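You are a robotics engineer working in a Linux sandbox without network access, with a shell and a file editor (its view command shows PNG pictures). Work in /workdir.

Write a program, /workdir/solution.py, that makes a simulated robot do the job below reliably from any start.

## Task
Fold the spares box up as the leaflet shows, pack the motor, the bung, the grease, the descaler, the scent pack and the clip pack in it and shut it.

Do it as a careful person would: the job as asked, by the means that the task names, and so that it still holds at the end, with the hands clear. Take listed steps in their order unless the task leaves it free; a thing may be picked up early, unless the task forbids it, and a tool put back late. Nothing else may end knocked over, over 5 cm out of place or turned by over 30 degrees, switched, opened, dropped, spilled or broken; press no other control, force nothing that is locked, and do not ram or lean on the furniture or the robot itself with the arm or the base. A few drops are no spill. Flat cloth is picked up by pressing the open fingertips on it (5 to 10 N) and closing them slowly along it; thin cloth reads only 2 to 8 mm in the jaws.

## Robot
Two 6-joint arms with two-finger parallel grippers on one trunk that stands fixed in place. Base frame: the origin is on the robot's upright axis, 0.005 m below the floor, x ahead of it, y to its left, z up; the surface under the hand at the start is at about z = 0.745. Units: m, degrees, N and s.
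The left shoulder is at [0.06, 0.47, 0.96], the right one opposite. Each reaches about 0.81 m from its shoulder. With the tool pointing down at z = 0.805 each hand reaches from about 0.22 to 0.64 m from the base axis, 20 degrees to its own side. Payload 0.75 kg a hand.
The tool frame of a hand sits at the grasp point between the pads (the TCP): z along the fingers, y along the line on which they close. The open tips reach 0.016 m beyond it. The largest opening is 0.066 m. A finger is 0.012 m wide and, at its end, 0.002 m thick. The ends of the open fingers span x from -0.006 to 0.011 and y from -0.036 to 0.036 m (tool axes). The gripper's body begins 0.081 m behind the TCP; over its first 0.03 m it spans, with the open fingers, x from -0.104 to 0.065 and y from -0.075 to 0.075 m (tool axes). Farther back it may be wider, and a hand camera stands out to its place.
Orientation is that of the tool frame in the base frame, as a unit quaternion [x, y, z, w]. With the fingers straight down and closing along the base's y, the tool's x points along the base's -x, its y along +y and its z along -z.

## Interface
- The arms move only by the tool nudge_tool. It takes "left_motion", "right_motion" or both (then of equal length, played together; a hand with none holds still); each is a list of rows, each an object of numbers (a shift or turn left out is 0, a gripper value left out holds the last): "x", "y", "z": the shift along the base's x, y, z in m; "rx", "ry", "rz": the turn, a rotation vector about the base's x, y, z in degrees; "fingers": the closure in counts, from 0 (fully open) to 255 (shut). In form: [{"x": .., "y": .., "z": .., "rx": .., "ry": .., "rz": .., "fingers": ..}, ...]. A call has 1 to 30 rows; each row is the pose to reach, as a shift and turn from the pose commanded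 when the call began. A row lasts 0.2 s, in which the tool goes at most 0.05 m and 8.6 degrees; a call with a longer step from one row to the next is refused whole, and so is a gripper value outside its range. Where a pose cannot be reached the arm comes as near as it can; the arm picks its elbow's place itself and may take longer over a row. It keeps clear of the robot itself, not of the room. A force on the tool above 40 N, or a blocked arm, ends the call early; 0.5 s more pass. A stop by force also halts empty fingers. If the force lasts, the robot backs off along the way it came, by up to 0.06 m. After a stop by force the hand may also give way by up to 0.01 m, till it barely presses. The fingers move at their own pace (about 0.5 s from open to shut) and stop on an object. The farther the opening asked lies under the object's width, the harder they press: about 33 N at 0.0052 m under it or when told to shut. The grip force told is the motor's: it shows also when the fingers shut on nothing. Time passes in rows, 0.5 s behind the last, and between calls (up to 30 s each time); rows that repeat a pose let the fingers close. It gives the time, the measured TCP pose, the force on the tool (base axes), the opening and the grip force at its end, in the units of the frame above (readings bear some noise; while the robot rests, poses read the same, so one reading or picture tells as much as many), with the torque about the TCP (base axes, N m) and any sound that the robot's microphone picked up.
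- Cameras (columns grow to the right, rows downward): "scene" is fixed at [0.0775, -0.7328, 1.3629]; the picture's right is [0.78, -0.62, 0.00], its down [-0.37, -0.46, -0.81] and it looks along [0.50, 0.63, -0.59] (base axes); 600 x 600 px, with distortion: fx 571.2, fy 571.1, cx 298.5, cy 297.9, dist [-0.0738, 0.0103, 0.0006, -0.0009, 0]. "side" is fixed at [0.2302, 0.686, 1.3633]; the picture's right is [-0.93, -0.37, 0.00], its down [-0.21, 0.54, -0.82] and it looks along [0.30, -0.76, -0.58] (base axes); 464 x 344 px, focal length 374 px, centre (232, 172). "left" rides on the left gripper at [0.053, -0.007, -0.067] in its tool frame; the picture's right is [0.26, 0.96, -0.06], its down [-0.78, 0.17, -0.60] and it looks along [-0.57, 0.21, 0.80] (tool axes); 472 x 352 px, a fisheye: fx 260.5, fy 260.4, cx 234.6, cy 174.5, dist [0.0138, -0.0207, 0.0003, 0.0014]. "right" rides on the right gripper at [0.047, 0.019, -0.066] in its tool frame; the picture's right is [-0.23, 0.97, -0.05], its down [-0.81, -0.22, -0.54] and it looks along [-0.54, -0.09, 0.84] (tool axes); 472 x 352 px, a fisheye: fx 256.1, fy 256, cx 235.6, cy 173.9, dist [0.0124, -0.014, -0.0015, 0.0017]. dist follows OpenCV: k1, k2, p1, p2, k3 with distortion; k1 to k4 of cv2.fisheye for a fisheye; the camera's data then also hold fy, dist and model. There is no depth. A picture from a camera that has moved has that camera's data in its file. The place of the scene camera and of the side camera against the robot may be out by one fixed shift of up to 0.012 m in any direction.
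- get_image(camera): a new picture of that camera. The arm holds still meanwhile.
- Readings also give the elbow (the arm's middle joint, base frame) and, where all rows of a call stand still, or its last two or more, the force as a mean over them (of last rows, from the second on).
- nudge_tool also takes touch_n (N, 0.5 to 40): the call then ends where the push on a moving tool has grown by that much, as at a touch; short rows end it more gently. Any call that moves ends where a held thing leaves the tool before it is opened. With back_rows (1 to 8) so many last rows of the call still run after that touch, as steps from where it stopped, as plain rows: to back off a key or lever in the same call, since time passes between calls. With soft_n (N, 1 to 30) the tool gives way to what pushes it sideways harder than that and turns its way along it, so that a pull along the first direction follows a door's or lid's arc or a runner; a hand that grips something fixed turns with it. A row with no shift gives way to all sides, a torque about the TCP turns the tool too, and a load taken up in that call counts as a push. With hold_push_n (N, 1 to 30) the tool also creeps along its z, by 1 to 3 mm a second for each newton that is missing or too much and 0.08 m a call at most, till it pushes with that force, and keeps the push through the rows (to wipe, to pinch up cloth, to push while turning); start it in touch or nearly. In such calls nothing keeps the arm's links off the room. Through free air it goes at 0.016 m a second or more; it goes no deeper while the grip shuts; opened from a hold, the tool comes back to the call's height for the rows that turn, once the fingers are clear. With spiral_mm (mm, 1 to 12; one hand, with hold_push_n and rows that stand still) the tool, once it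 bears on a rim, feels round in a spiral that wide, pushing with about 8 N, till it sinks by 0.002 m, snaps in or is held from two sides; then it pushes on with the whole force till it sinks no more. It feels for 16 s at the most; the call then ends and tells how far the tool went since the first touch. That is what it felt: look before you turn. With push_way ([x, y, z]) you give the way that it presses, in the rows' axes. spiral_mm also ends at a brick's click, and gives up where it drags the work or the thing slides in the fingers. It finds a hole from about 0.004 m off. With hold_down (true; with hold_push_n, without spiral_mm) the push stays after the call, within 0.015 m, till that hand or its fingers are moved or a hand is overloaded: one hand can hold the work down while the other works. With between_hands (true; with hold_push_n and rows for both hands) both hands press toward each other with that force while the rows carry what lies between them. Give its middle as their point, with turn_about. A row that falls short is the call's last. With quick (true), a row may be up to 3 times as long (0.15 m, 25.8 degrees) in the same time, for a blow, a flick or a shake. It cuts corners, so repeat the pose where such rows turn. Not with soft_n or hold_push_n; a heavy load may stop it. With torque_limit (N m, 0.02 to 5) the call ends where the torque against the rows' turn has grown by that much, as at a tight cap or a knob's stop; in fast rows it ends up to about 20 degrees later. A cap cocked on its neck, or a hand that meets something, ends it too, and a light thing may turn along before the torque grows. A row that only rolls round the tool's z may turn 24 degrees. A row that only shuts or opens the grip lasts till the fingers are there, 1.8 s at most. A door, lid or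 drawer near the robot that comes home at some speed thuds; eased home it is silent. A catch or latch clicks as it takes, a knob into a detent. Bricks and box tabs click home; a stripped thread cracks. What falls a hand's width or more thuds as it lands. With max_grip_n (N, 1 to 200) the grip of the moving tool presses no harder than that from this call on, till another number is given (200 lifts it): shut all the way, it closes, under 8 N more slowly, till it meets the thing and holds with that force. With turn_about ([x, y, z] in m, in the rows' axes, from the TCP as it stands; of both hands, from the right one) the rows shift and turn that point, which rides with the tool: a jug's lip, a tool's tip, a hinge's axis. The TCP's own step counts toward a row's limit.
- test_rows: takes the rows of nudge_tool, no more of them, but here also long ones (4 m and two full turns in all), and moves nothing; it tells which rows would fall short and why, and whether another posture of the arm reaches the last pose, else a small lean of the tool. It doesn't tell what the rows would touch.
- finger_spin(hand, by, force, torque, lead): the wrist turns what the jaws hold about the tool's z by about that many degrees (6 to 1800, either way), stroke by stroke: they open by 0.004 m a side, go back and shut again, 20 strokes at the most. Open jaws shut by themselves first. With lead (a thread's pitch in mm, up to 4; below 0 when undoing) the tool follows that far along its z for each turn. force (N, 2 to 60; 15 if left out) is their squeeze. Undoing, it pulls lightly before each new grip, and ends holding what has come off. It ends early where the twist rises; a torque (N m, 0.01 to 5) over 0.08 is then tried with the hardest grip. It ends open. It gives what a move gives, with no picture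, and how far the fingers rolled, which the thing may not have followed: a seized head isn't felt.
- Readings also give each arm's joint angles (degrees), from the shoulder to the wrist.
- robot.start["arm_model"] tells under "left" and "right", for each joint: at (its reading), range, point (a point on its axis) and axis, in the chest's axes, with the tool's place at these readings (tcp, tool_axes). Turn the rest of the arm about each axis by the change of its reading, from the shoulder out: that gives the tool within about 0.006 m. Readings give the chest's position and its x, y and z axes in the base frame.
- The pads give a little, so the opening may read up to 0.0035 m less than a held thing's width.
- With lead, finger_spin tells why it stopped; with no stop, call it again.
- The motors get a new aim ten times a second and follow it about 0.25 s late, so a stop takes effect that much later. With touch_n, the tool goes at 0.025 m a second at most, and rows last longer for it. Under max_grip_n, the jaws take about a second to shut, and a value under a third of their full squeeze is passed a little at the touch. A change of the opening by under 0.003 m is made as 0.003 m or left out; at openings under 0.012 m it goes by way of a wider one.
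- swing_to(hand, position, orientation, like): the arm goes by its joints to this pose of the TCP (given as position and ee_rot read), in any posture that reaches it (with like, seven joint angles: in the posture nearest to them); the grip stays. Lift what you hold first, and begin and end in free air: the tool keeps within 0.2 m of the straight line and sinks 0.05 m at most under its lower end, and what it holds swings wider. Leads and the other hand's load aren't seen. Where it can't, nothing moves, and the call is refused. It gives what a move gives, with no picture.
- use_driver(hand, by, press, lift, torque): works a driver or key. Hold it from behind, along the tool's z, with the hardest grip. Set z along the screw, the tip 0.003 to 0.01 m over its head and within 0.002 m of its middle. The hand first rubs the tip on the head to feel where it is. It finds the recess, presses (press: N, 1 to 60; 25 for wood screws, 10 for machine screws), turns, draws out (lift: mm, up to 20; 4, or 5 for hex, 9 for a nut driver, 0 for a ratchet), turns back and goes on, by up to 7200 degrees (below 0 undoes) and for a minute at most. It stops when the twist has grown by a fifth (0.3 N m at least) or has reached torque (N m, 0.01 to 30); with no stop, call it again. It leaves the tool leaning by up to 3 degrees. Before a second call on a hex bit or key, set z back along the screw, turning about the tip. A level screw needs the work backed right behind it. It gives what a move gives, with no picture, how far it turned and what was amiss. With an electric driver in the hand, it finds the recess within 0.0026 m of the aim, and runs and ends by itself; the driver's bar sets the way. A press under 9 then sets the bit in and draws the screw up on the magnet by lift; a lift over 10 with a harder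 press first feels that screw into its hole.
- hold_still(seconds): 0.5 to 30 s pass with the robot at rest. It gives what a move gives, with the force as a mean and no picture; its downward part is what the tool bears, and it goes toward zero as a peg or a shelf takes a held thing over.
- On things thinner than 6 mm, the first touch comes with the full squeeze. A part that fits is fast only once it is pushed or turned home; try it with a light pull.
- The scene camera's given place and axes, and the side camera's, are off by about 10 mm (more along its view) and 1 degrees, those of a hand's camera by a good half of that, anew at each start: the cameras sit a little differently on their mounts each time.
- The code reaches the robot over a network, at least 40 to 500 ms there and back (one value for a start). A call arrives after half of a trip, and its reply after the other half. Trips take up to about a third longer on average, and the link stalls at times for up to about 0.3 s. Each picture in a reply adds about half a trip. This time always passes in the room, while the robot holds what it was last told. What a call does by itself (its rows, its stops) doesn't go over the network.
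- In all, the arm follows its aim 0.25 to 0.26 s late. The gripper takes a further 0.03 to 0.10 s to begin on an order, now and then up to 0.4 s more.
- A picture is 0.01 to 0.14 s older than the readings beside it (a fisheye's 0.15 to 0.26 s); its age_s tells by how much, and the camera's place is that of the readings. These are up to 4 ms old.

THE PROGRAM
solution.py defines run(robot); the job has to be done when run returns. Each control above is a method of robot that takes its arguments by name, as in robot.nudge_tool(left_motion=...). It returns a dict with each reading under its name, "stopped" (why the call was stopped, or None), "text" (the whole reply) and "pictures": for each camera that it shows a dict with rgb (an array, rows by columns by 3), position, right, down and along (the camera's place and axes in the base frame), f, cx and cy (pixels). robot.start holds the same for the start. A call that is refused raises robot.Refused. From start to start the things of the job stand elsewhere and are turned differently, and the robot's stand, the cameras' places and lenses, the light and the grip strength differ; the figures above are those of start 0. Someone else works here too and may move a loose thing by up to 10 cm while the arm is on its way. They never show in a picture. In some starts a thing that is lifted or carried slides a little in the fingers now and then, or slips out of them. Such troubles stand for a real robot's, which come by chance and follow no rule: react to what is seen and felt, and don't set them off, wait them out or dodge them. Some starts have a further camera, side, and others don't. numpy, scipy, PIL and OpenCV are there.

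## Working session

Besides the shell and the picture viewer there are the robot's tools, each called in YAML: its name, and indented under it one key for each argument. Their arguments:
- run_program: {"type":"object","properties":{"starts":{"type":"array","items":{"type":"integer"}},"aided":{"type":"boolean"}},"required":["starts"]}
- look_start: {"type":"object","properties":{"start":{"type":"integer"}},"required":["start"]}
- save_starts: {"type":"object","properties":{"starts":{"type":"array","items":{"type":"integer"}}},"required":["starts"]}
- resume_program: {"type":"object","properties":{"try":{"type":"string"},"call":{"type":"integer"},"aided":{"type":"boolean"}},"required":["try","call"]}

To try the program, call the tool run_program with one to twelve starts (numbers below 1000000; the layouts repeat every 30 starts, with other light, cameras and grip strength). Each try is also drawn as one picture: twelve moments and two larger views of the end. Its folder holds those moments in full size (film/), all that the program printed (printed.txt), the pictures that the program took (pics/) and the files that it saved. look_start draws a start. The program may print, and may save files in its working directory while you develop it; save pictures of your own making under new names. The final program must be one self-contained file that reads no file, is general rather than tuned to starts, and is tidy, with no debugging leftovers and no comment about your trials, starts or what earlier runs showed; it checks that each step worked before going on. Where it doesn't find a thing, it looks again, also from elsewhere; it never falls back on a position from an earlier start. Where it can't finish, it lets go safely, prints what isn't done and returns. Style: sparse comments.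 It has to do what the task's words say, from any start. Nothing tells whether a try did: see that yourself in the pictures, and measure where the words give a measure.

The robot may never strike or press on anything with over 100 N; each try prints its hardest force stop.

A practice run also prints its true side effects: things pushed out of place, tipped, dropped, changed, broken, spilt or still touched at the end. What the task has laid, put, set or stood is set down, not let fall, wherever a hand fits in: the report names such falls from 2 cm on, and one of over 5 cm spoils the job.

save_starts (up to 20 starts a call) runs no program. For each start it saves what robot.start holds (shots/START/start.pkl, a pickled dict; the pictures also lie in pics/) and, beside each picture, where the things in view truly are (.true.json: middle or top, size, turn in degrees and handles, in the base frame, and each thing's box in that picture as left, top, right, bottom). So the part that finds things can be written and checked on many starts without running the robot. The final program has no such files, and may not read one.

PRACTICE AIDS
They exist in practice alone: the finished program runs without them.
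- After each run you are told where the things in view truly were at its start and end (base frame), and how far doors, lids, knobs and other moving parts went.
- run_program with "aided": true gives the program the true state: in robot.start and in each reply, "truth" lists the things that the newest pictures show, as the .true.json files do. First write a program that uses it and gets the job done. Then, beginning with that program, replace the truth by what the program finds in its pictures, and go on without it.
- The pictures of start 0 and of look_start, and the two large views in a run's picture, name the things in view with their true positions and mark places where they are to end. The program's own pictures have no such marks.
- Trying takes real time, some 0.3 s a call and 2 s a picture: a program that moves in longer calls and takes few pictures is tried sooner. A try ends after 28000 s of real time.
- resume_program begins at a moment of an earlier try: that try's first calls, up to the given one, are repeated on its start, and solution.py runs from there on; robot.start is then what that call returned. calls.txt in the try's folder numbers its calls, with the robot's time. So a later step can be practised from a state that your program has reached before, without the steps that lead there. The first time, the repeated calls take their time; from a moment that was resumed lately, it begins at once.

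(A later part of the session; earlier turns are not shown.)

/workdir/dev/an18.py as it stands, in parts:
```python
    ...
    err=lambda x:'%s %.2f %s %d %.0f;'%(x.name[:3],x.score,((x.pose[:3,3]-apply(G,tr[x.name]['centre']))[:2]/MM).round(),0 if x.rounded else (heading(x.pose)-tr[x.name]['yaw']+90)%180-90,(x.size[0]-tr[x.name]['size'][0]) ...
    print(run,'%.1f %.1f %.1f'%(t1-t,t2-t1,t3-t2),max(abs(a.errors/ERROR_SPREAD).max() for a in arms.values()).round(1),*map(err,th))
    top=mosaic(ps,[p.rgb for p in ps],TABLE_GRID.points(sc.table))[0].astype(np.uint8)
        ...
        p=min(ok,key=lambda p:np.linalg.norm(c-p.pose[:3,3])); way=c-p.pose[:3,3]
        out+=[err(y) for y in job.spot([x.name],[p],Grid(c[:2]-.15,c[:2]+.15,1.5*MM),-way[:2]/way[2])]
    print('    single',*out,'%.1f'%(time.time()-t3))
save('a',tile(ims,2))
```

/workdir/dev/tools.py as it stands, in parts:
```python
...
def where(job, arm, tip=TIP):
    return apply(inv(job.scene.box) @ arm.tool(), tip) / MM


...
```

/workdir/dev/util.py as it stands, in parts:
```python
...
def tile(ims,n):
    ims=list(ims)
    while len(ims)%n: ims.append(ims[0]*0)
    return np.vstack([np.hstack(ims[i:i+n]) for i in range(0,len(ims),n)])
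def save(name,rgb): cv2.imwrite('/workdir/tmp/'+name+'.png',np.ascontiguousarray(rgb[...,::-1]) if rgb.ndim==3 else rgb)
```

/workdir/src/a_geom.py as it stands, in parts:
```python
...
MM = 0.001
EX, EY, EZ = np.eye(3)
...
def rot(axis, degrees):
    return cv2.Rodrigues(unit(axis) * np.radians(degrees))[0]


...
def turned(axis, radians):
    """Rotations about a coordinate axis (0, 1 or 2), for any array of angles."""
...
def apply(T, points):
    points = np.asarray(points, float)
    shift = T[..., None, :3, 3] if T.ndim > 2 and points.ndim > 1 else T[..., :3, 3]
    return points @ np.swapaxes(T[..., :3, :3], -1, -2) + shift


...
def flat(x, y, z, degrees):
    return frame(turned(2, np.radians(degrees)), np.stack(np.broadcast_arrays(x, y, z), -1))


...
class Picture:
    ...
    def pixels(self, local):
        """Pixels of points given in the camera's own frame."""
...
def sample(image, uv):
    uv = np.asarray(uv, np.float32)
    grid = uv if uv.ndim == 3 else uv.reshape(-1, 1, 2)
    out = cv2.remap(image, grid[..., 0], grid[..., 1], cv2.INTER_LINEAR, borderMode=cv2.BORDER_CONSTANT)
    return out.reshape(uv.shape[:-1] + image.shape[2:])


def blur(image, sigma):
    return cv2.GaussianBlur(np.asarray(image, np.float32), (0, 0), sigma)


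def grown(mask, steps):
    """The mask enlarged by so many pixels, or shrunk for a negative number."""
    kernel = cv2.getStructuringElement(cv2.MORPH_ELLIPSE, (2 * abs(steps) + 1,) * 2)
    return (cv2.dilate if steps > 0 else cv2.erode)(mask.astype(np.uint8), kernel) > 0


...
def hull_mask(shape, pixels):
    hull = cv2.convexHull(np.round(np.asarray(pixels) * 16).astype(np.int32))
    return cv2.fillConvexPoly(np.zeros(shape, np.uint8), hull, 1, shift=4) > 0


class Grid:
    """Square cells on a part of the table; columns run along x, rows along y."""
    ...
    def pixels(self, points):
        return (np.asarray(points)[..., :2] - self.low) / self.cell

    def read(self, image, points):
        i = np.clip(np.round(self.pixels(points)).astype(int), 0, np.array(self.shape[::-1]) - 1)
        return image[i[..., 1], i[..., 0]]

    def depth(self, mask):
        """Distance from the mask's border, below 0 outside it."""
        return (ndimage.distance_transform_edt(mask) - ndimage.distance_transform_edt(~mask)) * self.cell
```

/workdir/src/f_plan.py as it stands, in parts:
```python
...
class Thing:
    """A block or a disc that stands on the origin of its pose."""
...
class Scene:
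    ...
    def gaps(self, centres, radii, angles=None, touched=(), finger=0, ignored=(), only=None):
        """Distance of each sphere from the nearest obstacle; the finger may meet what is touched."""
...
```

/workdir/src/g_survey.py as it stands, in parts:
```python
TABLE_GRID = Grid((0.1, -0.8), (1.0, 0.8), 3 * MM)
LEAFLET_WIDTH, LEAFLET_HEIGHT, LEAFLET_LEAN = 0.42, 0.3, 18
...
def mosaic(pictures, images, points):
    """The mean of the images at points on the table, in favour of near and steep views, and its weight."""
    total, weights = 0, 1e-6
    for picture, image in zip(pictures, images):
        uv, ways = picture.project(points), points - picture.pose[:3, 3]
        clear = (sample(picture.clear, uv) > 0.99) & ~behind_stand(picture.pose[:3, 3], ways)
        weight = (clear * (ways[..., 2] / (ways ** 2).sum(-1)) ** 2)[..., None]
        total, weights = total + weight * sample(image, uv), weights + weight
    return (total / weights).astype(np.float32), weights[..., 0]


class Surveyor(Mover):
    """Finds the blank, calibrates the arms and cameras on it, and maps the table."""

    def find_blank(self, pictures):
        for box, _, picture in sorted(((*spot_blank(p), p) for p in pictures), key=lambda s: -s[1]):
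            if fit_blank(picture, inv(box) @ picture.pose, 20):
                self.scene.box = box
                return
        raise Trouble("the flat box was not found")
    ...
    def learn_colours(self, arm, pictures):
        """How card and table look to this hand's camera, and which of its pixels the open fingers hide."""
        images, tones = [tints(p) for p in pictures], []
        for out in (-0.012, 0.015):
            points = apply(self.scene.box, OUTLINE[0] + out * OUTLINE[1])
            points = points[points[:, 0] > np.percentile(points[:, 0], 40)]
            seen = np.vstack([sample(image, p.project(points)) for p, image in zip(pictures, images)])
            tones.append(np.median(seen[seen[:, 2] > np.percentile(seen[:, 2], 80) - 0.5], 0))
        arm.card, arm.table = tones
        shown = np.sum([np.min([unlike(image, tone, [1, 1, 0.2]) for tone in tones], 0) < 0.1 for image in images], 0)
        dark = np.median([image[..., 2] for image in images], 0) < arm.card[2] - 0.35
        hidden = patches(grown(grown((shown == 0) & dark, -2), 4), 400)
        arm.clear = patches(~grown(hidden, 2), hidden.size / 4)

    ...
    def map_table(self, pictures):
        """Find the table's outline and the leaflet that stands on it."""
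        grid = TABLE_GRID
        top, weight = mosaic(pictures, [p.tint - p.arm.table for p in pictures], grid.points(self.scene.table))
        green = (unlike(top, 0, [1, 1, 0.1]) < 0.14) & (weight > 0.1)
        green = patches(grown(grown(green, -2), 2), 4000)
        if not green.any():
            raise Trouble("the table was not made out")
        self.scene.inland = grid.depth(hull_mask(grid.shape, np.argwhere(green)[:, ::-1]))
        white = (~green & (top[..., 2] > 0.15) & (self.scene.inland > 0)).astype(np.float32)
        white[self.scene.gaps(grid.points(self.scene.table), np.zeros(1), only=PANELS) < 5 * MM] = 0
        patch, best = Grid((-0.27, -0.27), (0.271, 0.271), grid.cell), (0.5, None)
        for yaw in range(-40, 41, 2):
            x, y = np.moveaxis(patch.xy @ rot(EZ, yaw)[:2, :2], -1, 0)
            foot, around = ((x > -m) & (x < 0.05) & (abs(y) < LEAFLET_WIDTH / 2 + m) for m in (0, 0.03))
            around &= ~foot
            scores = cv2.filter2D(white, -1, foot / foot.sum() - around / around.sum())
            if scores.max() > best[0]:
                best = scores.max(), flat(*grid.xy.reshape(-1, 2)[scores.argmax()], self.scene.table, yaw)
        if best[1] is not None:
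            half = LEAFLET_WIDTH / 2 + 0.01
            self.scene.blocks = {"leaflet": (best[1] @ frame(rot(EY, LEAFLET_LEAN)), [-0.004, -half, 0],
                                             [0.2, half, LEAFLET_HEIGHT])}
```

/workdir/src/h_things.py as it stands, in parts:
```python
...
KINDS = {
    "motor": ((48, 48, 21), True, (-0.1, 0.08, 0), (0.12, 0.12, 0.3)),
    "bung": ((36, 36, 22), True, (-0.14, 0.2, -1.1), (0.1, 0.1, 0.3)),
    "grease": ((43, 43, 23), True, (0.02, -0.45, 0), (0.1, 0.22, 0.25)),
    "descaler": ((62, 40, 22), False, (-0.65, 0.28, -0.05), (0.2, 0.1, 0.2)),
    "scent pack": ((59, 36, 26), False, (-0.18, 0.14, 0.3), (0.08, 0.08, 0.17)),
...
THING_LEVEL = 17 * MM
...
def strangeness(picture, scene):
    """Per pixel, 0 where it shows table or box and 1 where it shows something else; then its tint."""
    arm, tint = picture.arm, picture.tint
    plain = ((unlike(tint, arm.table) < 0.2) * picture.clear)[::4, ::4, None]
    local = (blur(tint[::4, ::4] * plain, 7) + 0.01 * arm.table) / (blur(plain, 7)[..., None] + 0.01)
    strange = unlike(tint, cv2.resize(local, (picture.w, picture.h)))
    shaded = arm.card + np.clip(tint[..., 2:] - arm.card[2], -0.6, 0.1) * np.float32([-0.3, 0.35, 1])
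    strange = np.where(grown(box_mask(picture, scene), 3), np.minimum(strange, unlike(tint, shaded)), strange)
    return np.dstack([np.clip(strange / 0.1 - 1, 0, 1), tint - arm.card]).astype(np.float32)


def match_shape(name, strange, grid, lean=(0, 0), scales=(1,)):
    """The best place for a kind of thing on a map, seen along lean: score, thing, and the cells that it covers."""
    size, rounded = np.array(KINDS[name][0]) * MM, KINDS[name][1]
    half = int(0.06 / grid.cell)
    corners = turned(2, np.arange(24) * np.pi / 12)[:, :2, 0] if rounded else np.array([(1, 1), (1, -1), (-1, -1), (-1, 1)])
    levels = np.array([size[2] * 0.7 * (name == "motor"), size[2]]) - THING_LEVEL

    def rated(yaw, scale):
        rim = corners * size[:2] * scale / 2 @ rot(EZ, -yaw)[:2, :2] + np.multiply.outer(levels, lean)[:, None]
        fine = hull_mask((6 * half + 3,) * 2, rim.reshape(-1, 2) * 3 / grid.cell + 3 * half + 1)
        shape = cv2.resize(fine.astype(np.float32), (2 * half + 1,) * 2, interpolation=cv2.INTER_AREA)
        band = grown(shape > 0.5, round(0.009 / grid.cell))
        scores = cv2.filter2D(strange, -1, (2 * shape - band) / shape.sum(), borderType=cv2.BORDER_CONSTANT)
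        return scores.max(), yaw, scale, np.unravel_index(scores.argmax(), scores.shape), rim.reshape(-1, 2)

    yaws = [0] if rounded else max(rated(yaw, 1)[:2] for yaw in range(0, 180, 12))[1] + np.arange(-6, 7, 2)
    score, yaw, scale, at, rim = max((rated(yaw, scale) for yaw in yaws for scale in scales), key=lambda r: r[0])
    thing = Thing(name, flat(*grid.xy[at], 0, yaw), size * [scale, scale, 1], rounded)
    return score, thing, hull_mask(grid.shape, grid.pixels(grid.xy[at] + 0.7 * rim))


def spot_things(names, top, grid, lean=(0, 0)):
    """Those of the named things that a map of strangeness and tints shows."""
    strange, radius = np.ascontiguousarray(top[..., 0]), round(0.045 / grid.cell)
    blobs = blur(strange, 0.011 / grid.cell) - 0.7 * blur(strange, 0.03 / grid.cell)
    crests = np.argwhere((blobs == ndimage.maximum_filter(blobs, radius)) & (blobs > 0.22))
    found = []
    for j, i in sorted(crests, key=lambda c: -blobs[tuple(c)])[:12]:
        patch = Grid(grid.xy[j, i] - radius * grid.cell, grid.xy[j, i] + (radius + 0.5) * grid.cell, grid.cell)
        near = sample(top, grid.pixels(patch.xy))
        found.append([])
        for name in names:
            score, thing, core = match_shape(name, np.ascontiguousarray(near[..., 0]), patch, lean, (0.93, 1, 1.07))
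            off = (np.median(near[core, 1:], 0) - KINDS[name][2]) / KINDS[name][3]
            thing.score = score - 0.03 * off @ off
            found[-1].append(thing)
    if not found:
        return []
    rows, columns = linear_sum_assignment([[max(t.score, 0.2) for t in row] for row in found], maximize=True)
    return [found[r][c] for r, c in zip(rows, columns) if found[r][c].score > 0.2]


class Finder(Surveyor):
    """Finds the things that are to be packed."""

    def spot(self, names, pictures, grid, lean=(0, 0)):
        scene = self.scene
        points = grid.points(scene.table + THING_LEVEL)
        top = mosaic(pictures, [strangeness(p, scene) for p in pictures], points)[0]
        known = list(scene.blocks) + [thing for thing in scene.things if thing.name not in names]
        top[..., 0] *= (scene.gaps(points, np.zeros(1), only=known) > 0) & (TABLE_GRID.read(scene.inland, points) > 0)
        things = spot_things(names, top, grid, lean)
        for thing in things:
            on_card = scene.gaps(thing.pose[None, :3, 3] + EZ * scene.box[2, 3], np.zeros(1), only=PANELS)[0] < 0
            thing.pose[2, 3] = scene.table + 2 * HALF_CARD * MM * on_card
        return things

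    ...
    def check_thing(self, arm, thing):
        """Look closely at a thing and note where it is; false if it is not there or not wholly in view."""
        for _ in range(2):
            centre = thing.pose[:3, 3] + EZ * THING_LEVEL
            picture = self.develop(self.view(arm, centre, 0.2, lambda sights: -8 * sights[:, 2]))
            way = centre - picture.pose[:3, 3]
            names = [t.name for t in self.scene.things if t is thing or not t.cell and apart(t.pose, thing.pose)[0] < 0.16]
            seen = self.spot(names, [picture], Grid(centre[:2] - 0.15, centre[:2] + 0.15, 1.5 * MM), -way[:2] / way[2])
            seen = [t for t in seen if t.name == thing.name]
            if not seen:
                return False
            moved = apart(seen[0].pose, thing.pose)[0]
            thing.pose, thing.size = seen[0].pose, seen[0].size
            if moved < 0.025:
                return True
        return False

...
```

View /workdir/tmp/a.png

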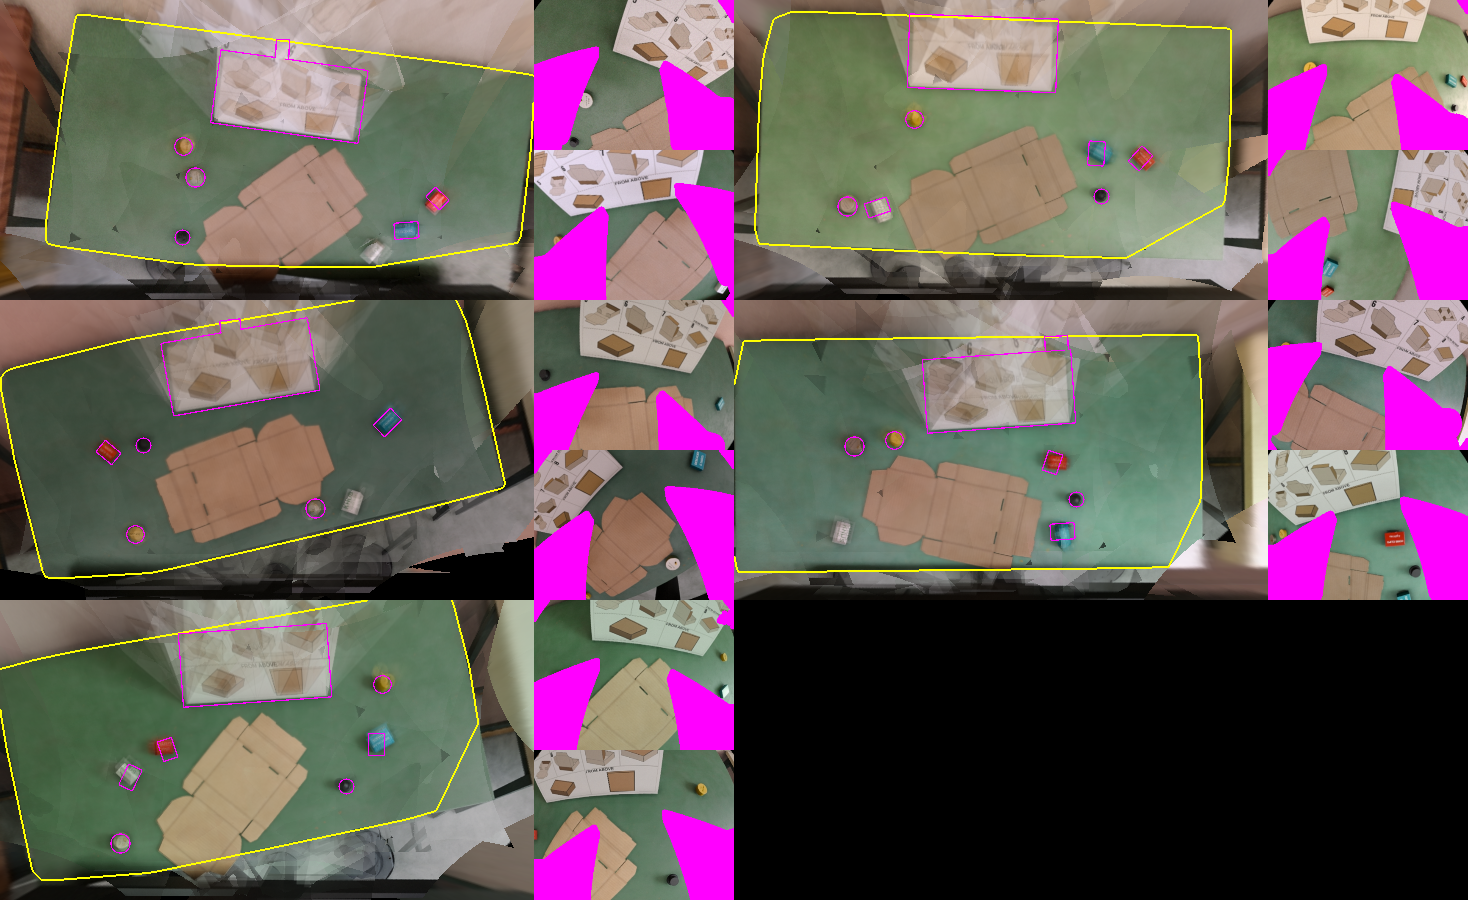

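```bash
cd /workdir && python3 - <<'E'
s=open('src/h_things.py').read()
s=s.replace('''    """Per pixel, 0 where it shows table or box and 1 where it shows something else; then its tint."""''','''    """Per pixel, how unlike the table and the box it is; then its tint."""''')
s=s.replace("np.clip(strange / 0.1 - 1, 0, 1), tint","np.minimum(strange, 1), tint")
a=s.index("    strange, radius = np.asc"); b=s.index("            off = (np")
s=s[:a]+'''    strange, radius = np.clip(top[..., 0] / 0.1 - 1, 0, 1), round(0.066 / grid.cell)
    blobs = blur(strange, 0.016 / grid.cell) - 0.8 * blur(strange, 0.035 / grid.cell)
    crests = np.argwhere((blobs == ndimage.maximum_filter(blobs, radius)) & (blobs > 0.18) & allowed)
    found = []
    for j, i in sorted(crests, key=lambda c: -blobs[tuple(c)])[:12]:
        patch = Grid(grid.xy[j, i] - radius * grid.cell, grid.xy[j, i] + (radius + 0.5) * grid.cell, grid.cell)
        near, out = sample(top, grid.pixels(patch.xy)), np.linalg.norm(patch.xy - grid.xy[j, i], axis=-1)
        level = max(0.13, 0.55 * np.median(near[out < 0.014, 0]))
        own = (np.clip(1.5 * near[..., 0] / level - 1, 0, 1) * np.clip(5.5 - out / 0.011, 0, 1)).astype(np.float32)
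        found.append([])
        for name in names:
            score, thing, core = match_shape(name, own, patch, lean, (0.93, 1, 1.07))
'''+s[b:]
s=s.replace("def spot_things(names, top, grid, lean=(0, 0)):","def spot_things(names, top, grid, allowed, lean):")
s=s.replace('''        top[..., 0] *= (scene.gaps(points, np.zeros(1), only=known) > 0) & (TABLE_GRID.read(scene.inland, points) > 0)
        things = spot_things(names, top, grid, lean)''','''        allowed = (scene.gaps(points, np.zeros(1), only=known) > 5 * MM) & (TABLE_GRID.read(scene.inland, points) > 0)
        things = spot_things(names, top, grid, allowed, lean)''')
s=s.replace("def match_shape(name, strange, grid, lean=(0, 0), scales=(1,)):","def match_shape(name, strange, grid, lean):").replace("for scale in scales)","for scale in (0.93, 1, 1.07))").replace("lean, (0.93, 1, 1.07))","lean)")
open('src/h_things.py','w').write(s)
s=open('src/g_survey.py').read()
s=s.replace("[0.2, half, LEAFLET_HEIGHT]","[0.35, half, LEAFLET_HEIGHT]")
open('src/g_survey.py','w').write(s)
s=open('dev/an18.py').read()
s=s.replace("ims=[]\n","""ims=[]; crops=[]
_ms=match_shape
def match_shape(name,own,patch,lean):
    r=_ms(name,own,patch,lean); r[1].dbg=own,patch; return r
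def crop(x):
    own,patch=x.dbg; im=cv2.resize(np.dstack([own*255]*3).astype(np.uint8),(120,120)); k=120/own.shape[0]
    P=apply(x.pose,np.array([(1,1,0),(1,-1,0),(-1,-1,0),(-1,1,0)])*x.size/2)
    cv2.polylines(im,[((patch.pixels(P)+.5)*k).astype(np.int32)],True,(255,0,0)); cv2.putText(im,x.name[:3],(2,10),0,.4,(0,255,0)); crops.append(im); return x
""").replace("*map(err,th))","*map(err,map(crop,th)))").replace("err(y) for","err(crop(y)) for").replace("save('a',tile(ims,2))","save('b',tile(ims,2)); save('a',tile(crops,12))")
open('dev/an18.py','w').write(s)
E
python3 dev/an18.py 053_start{1,5,7,16,25} | sed 's/  */ /g'
```

```text
053_start1 0.4 0.9 1.7 1.2 cli 0.72 [3. 2.] 1 2; gre 0.64 [-4. 5.] 0 5; des 0.76 [4. 1.] -3 7; mot 0.88 [0. 0.] 0 1; bun 0.66 [ 2. -5.] 0 1; sce 0.58 [ 6. -0.] -24 5;
 single cli 0.39 [0. 1.] 1 -2; gre 0.88 [ 1. -1.] 0 -1; des 0.91 [3. 3.] -1 -1; mot 0.92 [ 2. -1.] 0 1; bun 0.79 [-2. 1.] 0 -5; sce 0.61 [-17. -14.] 47 5; 1.9
053_start5 0.3 0.8 1.6 2.0 gre 0.58 [3. 1.] 0 5; cli 0.80 [-2. -0.] 3 1; sce 0.68 [ 4. -1.] 3 2; des 0.63 [ 1. 20.] -90 -3; mot 0.89 [2. 1.] 0 1; bun 0.62 [-6. 3.] 0 1;
 single gre 0.90 [ 4. -1.] 0 -1; cli 0.90 [-1. -0.] 1 1; sce 0.86 [ 5. -1.] -1 -2; des 0.92 [1. 3.] 0 -3; mot 0.90 [2. 1.] 0 1; 1.9
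053_start7 0.3 0.8 1.6 3.4 cli 0.71 [-3. -2.] 1 8; des 0.67 [0. 1.] 0 6; mot 0.74 [2. 2.] 0 2; sce 0.68 [3. 1.] 0 3; gre 0.87 [-1. 1.] 0 4; bun 0.80 [-6. 2.] 0 1;
 single cli 0.44 [ 6. -6.] -27 0; des 0.65 [5. 1.] 0 2; mot 0.71 [ 5. -1.] 0 2; sce 0.85 [4. 3.] 0 -1; gre 0.66 [2. 1.] 0 -2; bun 0.85 [-1. 2.] 0 -5; 2.0
053_start16 0.3 0.8 1.6 2.7 gre 0.81 [ 0. -1.] 0 4; sce 0.72 [ 2. -1.] 1 3; mot 0.81 [ 2. -2.] 0 1; cli 0.72 [-0. -1.] -3 -0; des 0.64 [18. 4.] 83 2; bun 0.75 [-2. -4.] 0 1;
 single gre 0.86 [ 2. -1.] 0 -2; sce 0.87 [2. 2.] -1 3; mot 0.89 [ 2. -1.] 0 1; cli 0.93 [1. 2.] -1 -4; des 0.66 [-2. 1.] 7 2; bun 0.82 [-1. 1.] 0 -5; 1.9
053_start25 0.3 0.8 1.7 2.2 gre 0.63 [-1. 5.] 0 5; sce 0.59 [-12. -14.] -80 0; cli 0.76 [-3. 1.] -3 2; des 0.70 [ 5. -13.] 87 -3; mot 0.88 [-0. -1.] 0 2; bun 0.67 [-0. -1.] 0 1;
 single gre 0.72 [4. 4.] 0 -1; sce 0.81 [ 2. -0.] -2 4; cli 0.68 [ 6. -7.] -83 -6; des 0.93 [2. 2.] -1 1; mot 0.88 [-2. -1.] 0 -1; bun 0.81 [1. 0.] 0 -5; 1.9
```

View /workdir/tmp/a.png

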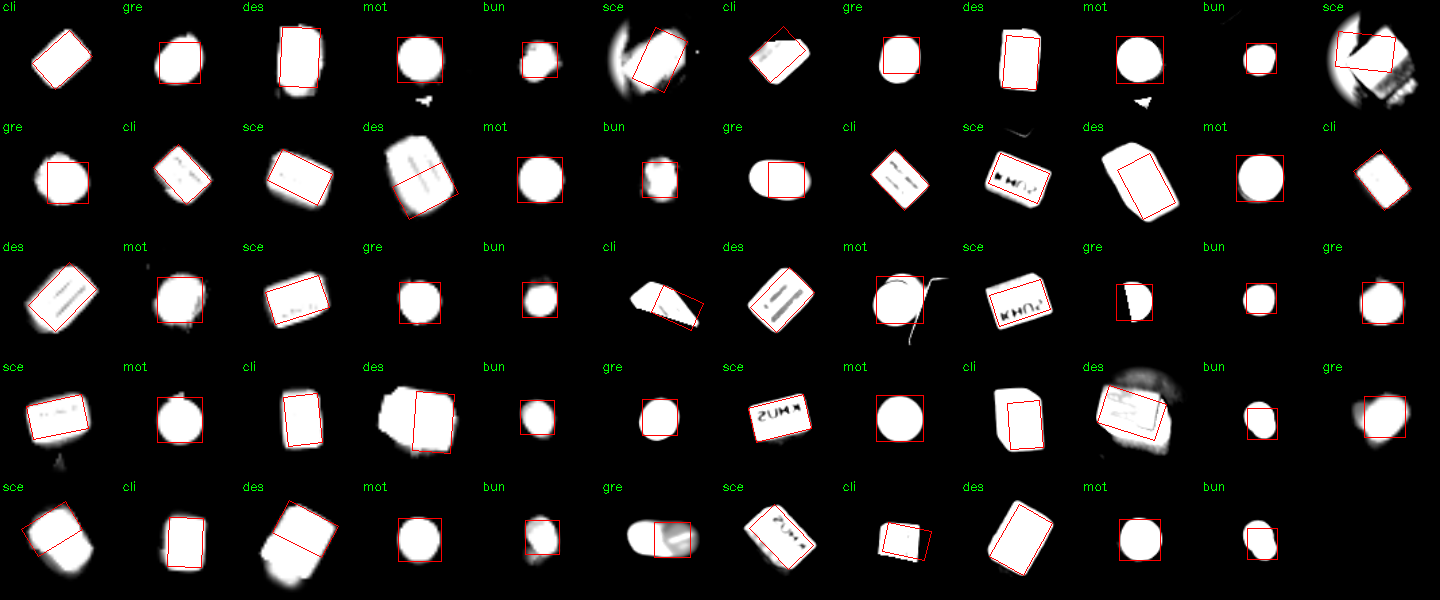

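```bash
cd /workdir && python3 - <<'E'
s=open('src/h_things.py').read()
a=s.index("def match_shape"); b=s.index("class Finder")
s=s[:a]+'''def match_shape(name, strange, grid, lean):
    """The best place for a kind of thing on a map that is seen along lean, and the cells that it covers."""
    size, rounded = np.array(KINDS[name][0]) * MM, KINDS[name][1]
    half = int(0.055 / grid.cell)
    corners = turned(2, np.arange(24) * np.pi / 12)[:, :2, 0] if rounded else np.array([(1, 1), (1, -1), (-1, -1), (-1, 1)])
    levels = np.array([size[2] * 0.7 * (name == "motor"), size[2]]) - THING_LEVEL
    votes = strange + 0.4 * blur(strange, 0.006 / grid.cell) - 0.68

    def rated(yaw, scale):
        rim = corners * size[:2] * scale / 2 @ rot(EZ, -yaw)[:2, :2] + np.multiply.outer(levels, lean)[:, None]
        fine = hull_mask((6 * half + 3,) * 2, rim.reshape(-1, 2) * 3 / grid.cell + 3 * half + 1)
        shape = cv2.resize(fine.astype(np.float32), (2 * half + 1,) * 2, interpolation=cv2.INTER_AREA)
        scores = cv2.filter2D(votes, -1, shape)
        return scores.max(), yaw, scale, np.unravel_index(scores.argmax(), scores.shape), rim.reshape(-1, 2)

    yaws = [0] if rounded else max(rated(yaw, 1)[:2] for yaw in range(0, 180, 12))[1] + np.arange(-6, 7, 2)
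    _, yaw, scale, at, rim = max((rated(yaw, scale) for yaw in yaws for scale in (0.94, 1, 1.06)), key=lambda r: r[0])
    return Thing(name, flat(*grid.xy[at], 0, yaw), size * [scale, scale, 1], rounded), hull_mask(grid.shape, grid.pixels(grid.xy[at] + rim))


def spot_things(names, top, grid, allowed, lean):
    """Those of the named things that a map of strangeness, tints and what was seen shows."""
    strange, radius = np.clip(top[..., 0] / 0.1 - 1, 0, 1) * top[..., 4], round(0.066 / grid.cell)
    blobs = blur(strange, 0.014 / grid.cell) - 0.8 * blur(strange, 0.035 / grid.cell)
    crests = np.argwhere((blobs == ndimage.maximum_filter(blobs, radius)) & (blobs > 0.18) & allowed)
    found = []
    for j, i in sorted(crests, key=lambda c: -blobs[tuple(c)])[:12]:
        patch = Grid(grid.xy[j, i] - radius * grid.cell, grid.xy[j, i] + (radius + 0.5) * grid.cell, grid.cell)
        near = np.dstack([sample(layer.copy(), grid.pixels(patch.xy)) for layer in np.moveaxis(top, 2, 0)])
        out, seen = np.linalg.norm(patch.xy - grid.xy[j, i], axis=-1), near[..., 4] > 0.9
        level = max(0.13, 0.55 * np.median(near[out < 0.014, 0]))
        own = np.where(seen, np.clip(1.5 * near[..., 0] / level - 1, 0, 1), 0.4) * np.clip(5.5 - out / 0.011, 0, 1)
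        found.append([])
        for name in names:
            thing, shape = match_shape(name, own.astype(np.float32), patch, lean)
            core, ring = grown(shape, -round(0.005 / grid.cell)) & seen, grown(shape, round(0.012 / grid.cell)) & ~shape
            off = (np.median(near[core, 1:4], 0) - KINDS[name][2]) / KINDS[name][3] if core.any() else np.full(3, 9)
            thing.score, thing.shown = own[shape].mean() - own[ring].mean() - 0.03 * off @ off, seen[shape].mean()
            found[-1].append(thing)
    if not found:
        return []
    rows, columns = linear_sum_assignment([[max(t.score, 0.2) for t in row] for row in found], maximize=True)
    return [found[r][c] for r, c in zip(rows, columns) if found[r][c].score > 0.2]


'''+s[b:]
a=s.index("        top = mosaic("); b=s.index("        for thing in things:")
s=s[:a]+'''        top, weight = mosaic(pictures, [strangeness(p, scene) for p in pictures], points)
        seen = (weight > 0.05) & (TABLE_GRID.read(scene.inland, grid.xy + np.multiply(lean, THING_LEVEL)) > 5 * MM)
        known = list(scene.blocks) + [thing for thing in scene.things if thing.name not in names]
        allowed = scene.gaps(points, np.zeros(1), only=known) > 5 * MM
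        things = spot_things(names, np.dstack([top, seen]), grid, allowed, lean)
'''+s[b:]
s=s.replace("            if moved < 0.025:","            if moved < 0.025 and seen[0].shown > 0.8:")
open('src/h_things.py','w').write(s)
s=open('src/g_survey.py').read()
s=s.replace("(clear * (ways[..., 2] / (ways ** 2).sum(-1)) ** 2)","(clear * ways[..., 2] ** 4 / (ways ** 2).sum(-1) ** 3)")
s=s.replace("grown(grown((shown == 0) & dark, -2), 4), 400)","grown(grown((shown == 0) & dark, -1), 3), 400)").replace("~grown(hidden, 2)","~grown(hidden, 3)")
s=s.replace("(weight > 0.1)","(weight > 0.02)")
s=s.replace("        self.scene.inland = grid.depth(hull_mask(grid.shape, np.argwhere(green)[:, ::-1]))\n","        self.scene.inland = rectangle_depth(grid.xy[green], grid.xy)\n")
s=s.replace('''class Surveyor(''','''def rectangle_depth(cells, points):
    """How far the points lie within the rectangle that the cells fill, though with gaps."""
    axes = rot(EZ, cv2.minAreaRect(np.float32(cells))[2])[:2, :2]
    cells, points, depths = cells @ axes, points @ axes, []
    for k, sign in ((0, 1), (0, -1), (1, 1), (1, -1)):
        strips = ((cells[:, 1 - k] - cells[:, 1 - k].min()) / 0.02).astype(int)
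        depths.append(np.percentile(ndimage.maximum(sign * cells[:, k], strips, np.unique(strips)), 80) - sign * points[..., k])
    return np.min(depths, 0)


class Surveyor(''')
open('src/g_survey.py','w').write(s)
s=open('src/a_geom.py').read()
s=s[:s.index("\n    def depth(self")]
open('src/a_geom.py','w').write(s)
E
sed -i 's/r\[1\].dbg/r[0].dbg/' dev/an18.py; python3 dev/an18.py 053_start{1,5,7,16,25} | sed 's/  */ /g'
```

```text
053_start1 0.3 1.2 1.9 1.2 cli 0.82 [3. 2.] 1 1; gre 0.76 [-4. 5.] 0 5; des 0.85 [4. 1.] -3 7; mot 0.90 [0. 0.] 0 1; bun 0.76 [-1. -2.] 0 0; sce 0.73 [-0. 3.] 1 5;
 single cli 0.35 [0. 1.] 1 -2; gre 0.90 [ 1. -1.] 0 -1; des 0.75 [3. 1.] -1 -1; mot 0.87 [ 2. -1.] 0 1; bun 0.76 [-2. 1.] 0 -4; sce 0.50 [-15. -9.] 39 5; 2.4
053_start5 0.3 1.3 2.0 2.0 gre 0.71 [-0. -2.] 0 5; cli 0.89 [-2. -0.] -1 0; mot 0.91 [2. 1.] 0 1; sce 0.80 [ 4. -1.] -3 2; bun 0.76 [-6. 0.] 0 0; des 0.59 [-5. -1.] 4 1;
 single gre 0.89 [ 4. -1.] 0 -1; cli 0.89 [ 1. -0.] 1 0; mot 0.90 [2. 1.] 0 1; sce 0.86 [ 5. -1.] -1 -2; des 0.93 [1. 2.] 0 -3; 2.4
053_start7 0.3 1.3 2.0 3.4 cli 0.84 [-3. -2.] 1 4; mot 0.81 [2. 2.] 0 2; sce 0.76 [3. 1.] 0 3; gre 0.90 [-1. 1.] 0 4; des 0.66 [0. 1.] -2 6; bun 0.84 [-6. 2.] 0 -2;
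 single mot 0.71 [ 5. -1.] 0 2; sce 0.85 [4. 3.] 0 -1; gre 0.61 [1. 1.] 0 -2; des 0.30 [5. 1.] 0 2; bun 0.82 [-1. 2.] 0 -4; 2.4
053_start16 0.3 1.3 2.1 2.7 mot 0.84 [ 2. -2.] 0 1; gre 0.83 [0. 2.] 0 4; sce 0.81 [2. 2.] 1 3; cli 0.80 [-0. -1.] 3 -1; des 0.37 [-0. -2.] 1 2; bun 0.79 [-2. -4.] 0 0;
 single mot 0.89 [ 2. -1.] 0 1; gre 0.84 [ 2. -1.] 0 -2; sce 0.87 [2. 2.] -1 3; cli 0.92 [1. 2.] -1 -4; des 0.68 [1. 1.] -3 2; bun 0.76 [-1. -1.] 0 -4; 2.4
053_start25 0.3 1.3 2.0 2.2 gre 0.77 [-1. 5.] 0 5; sce 0.74 [ 0. -2.] 0 4; mot 0.89 [-0. -1.] 0 2; cli 0.83 [-3. 4.] -5 1; des 0.60 [-1. 2.] -6 1; bun 0.74 [-0. -4.] 0 0;
 single gre 0.59 [2. 4.] 0 -1; sce 0.84 [ 3. -0.] 0 0; mot 0.90 [-2. -1.] 0 -1; cli 0.61 [ 1. -2.] -3 -5; des 0.67 [2. 5.] 1 -7; bun 0.77 [1. 0.] 0 -4; 2.3
```

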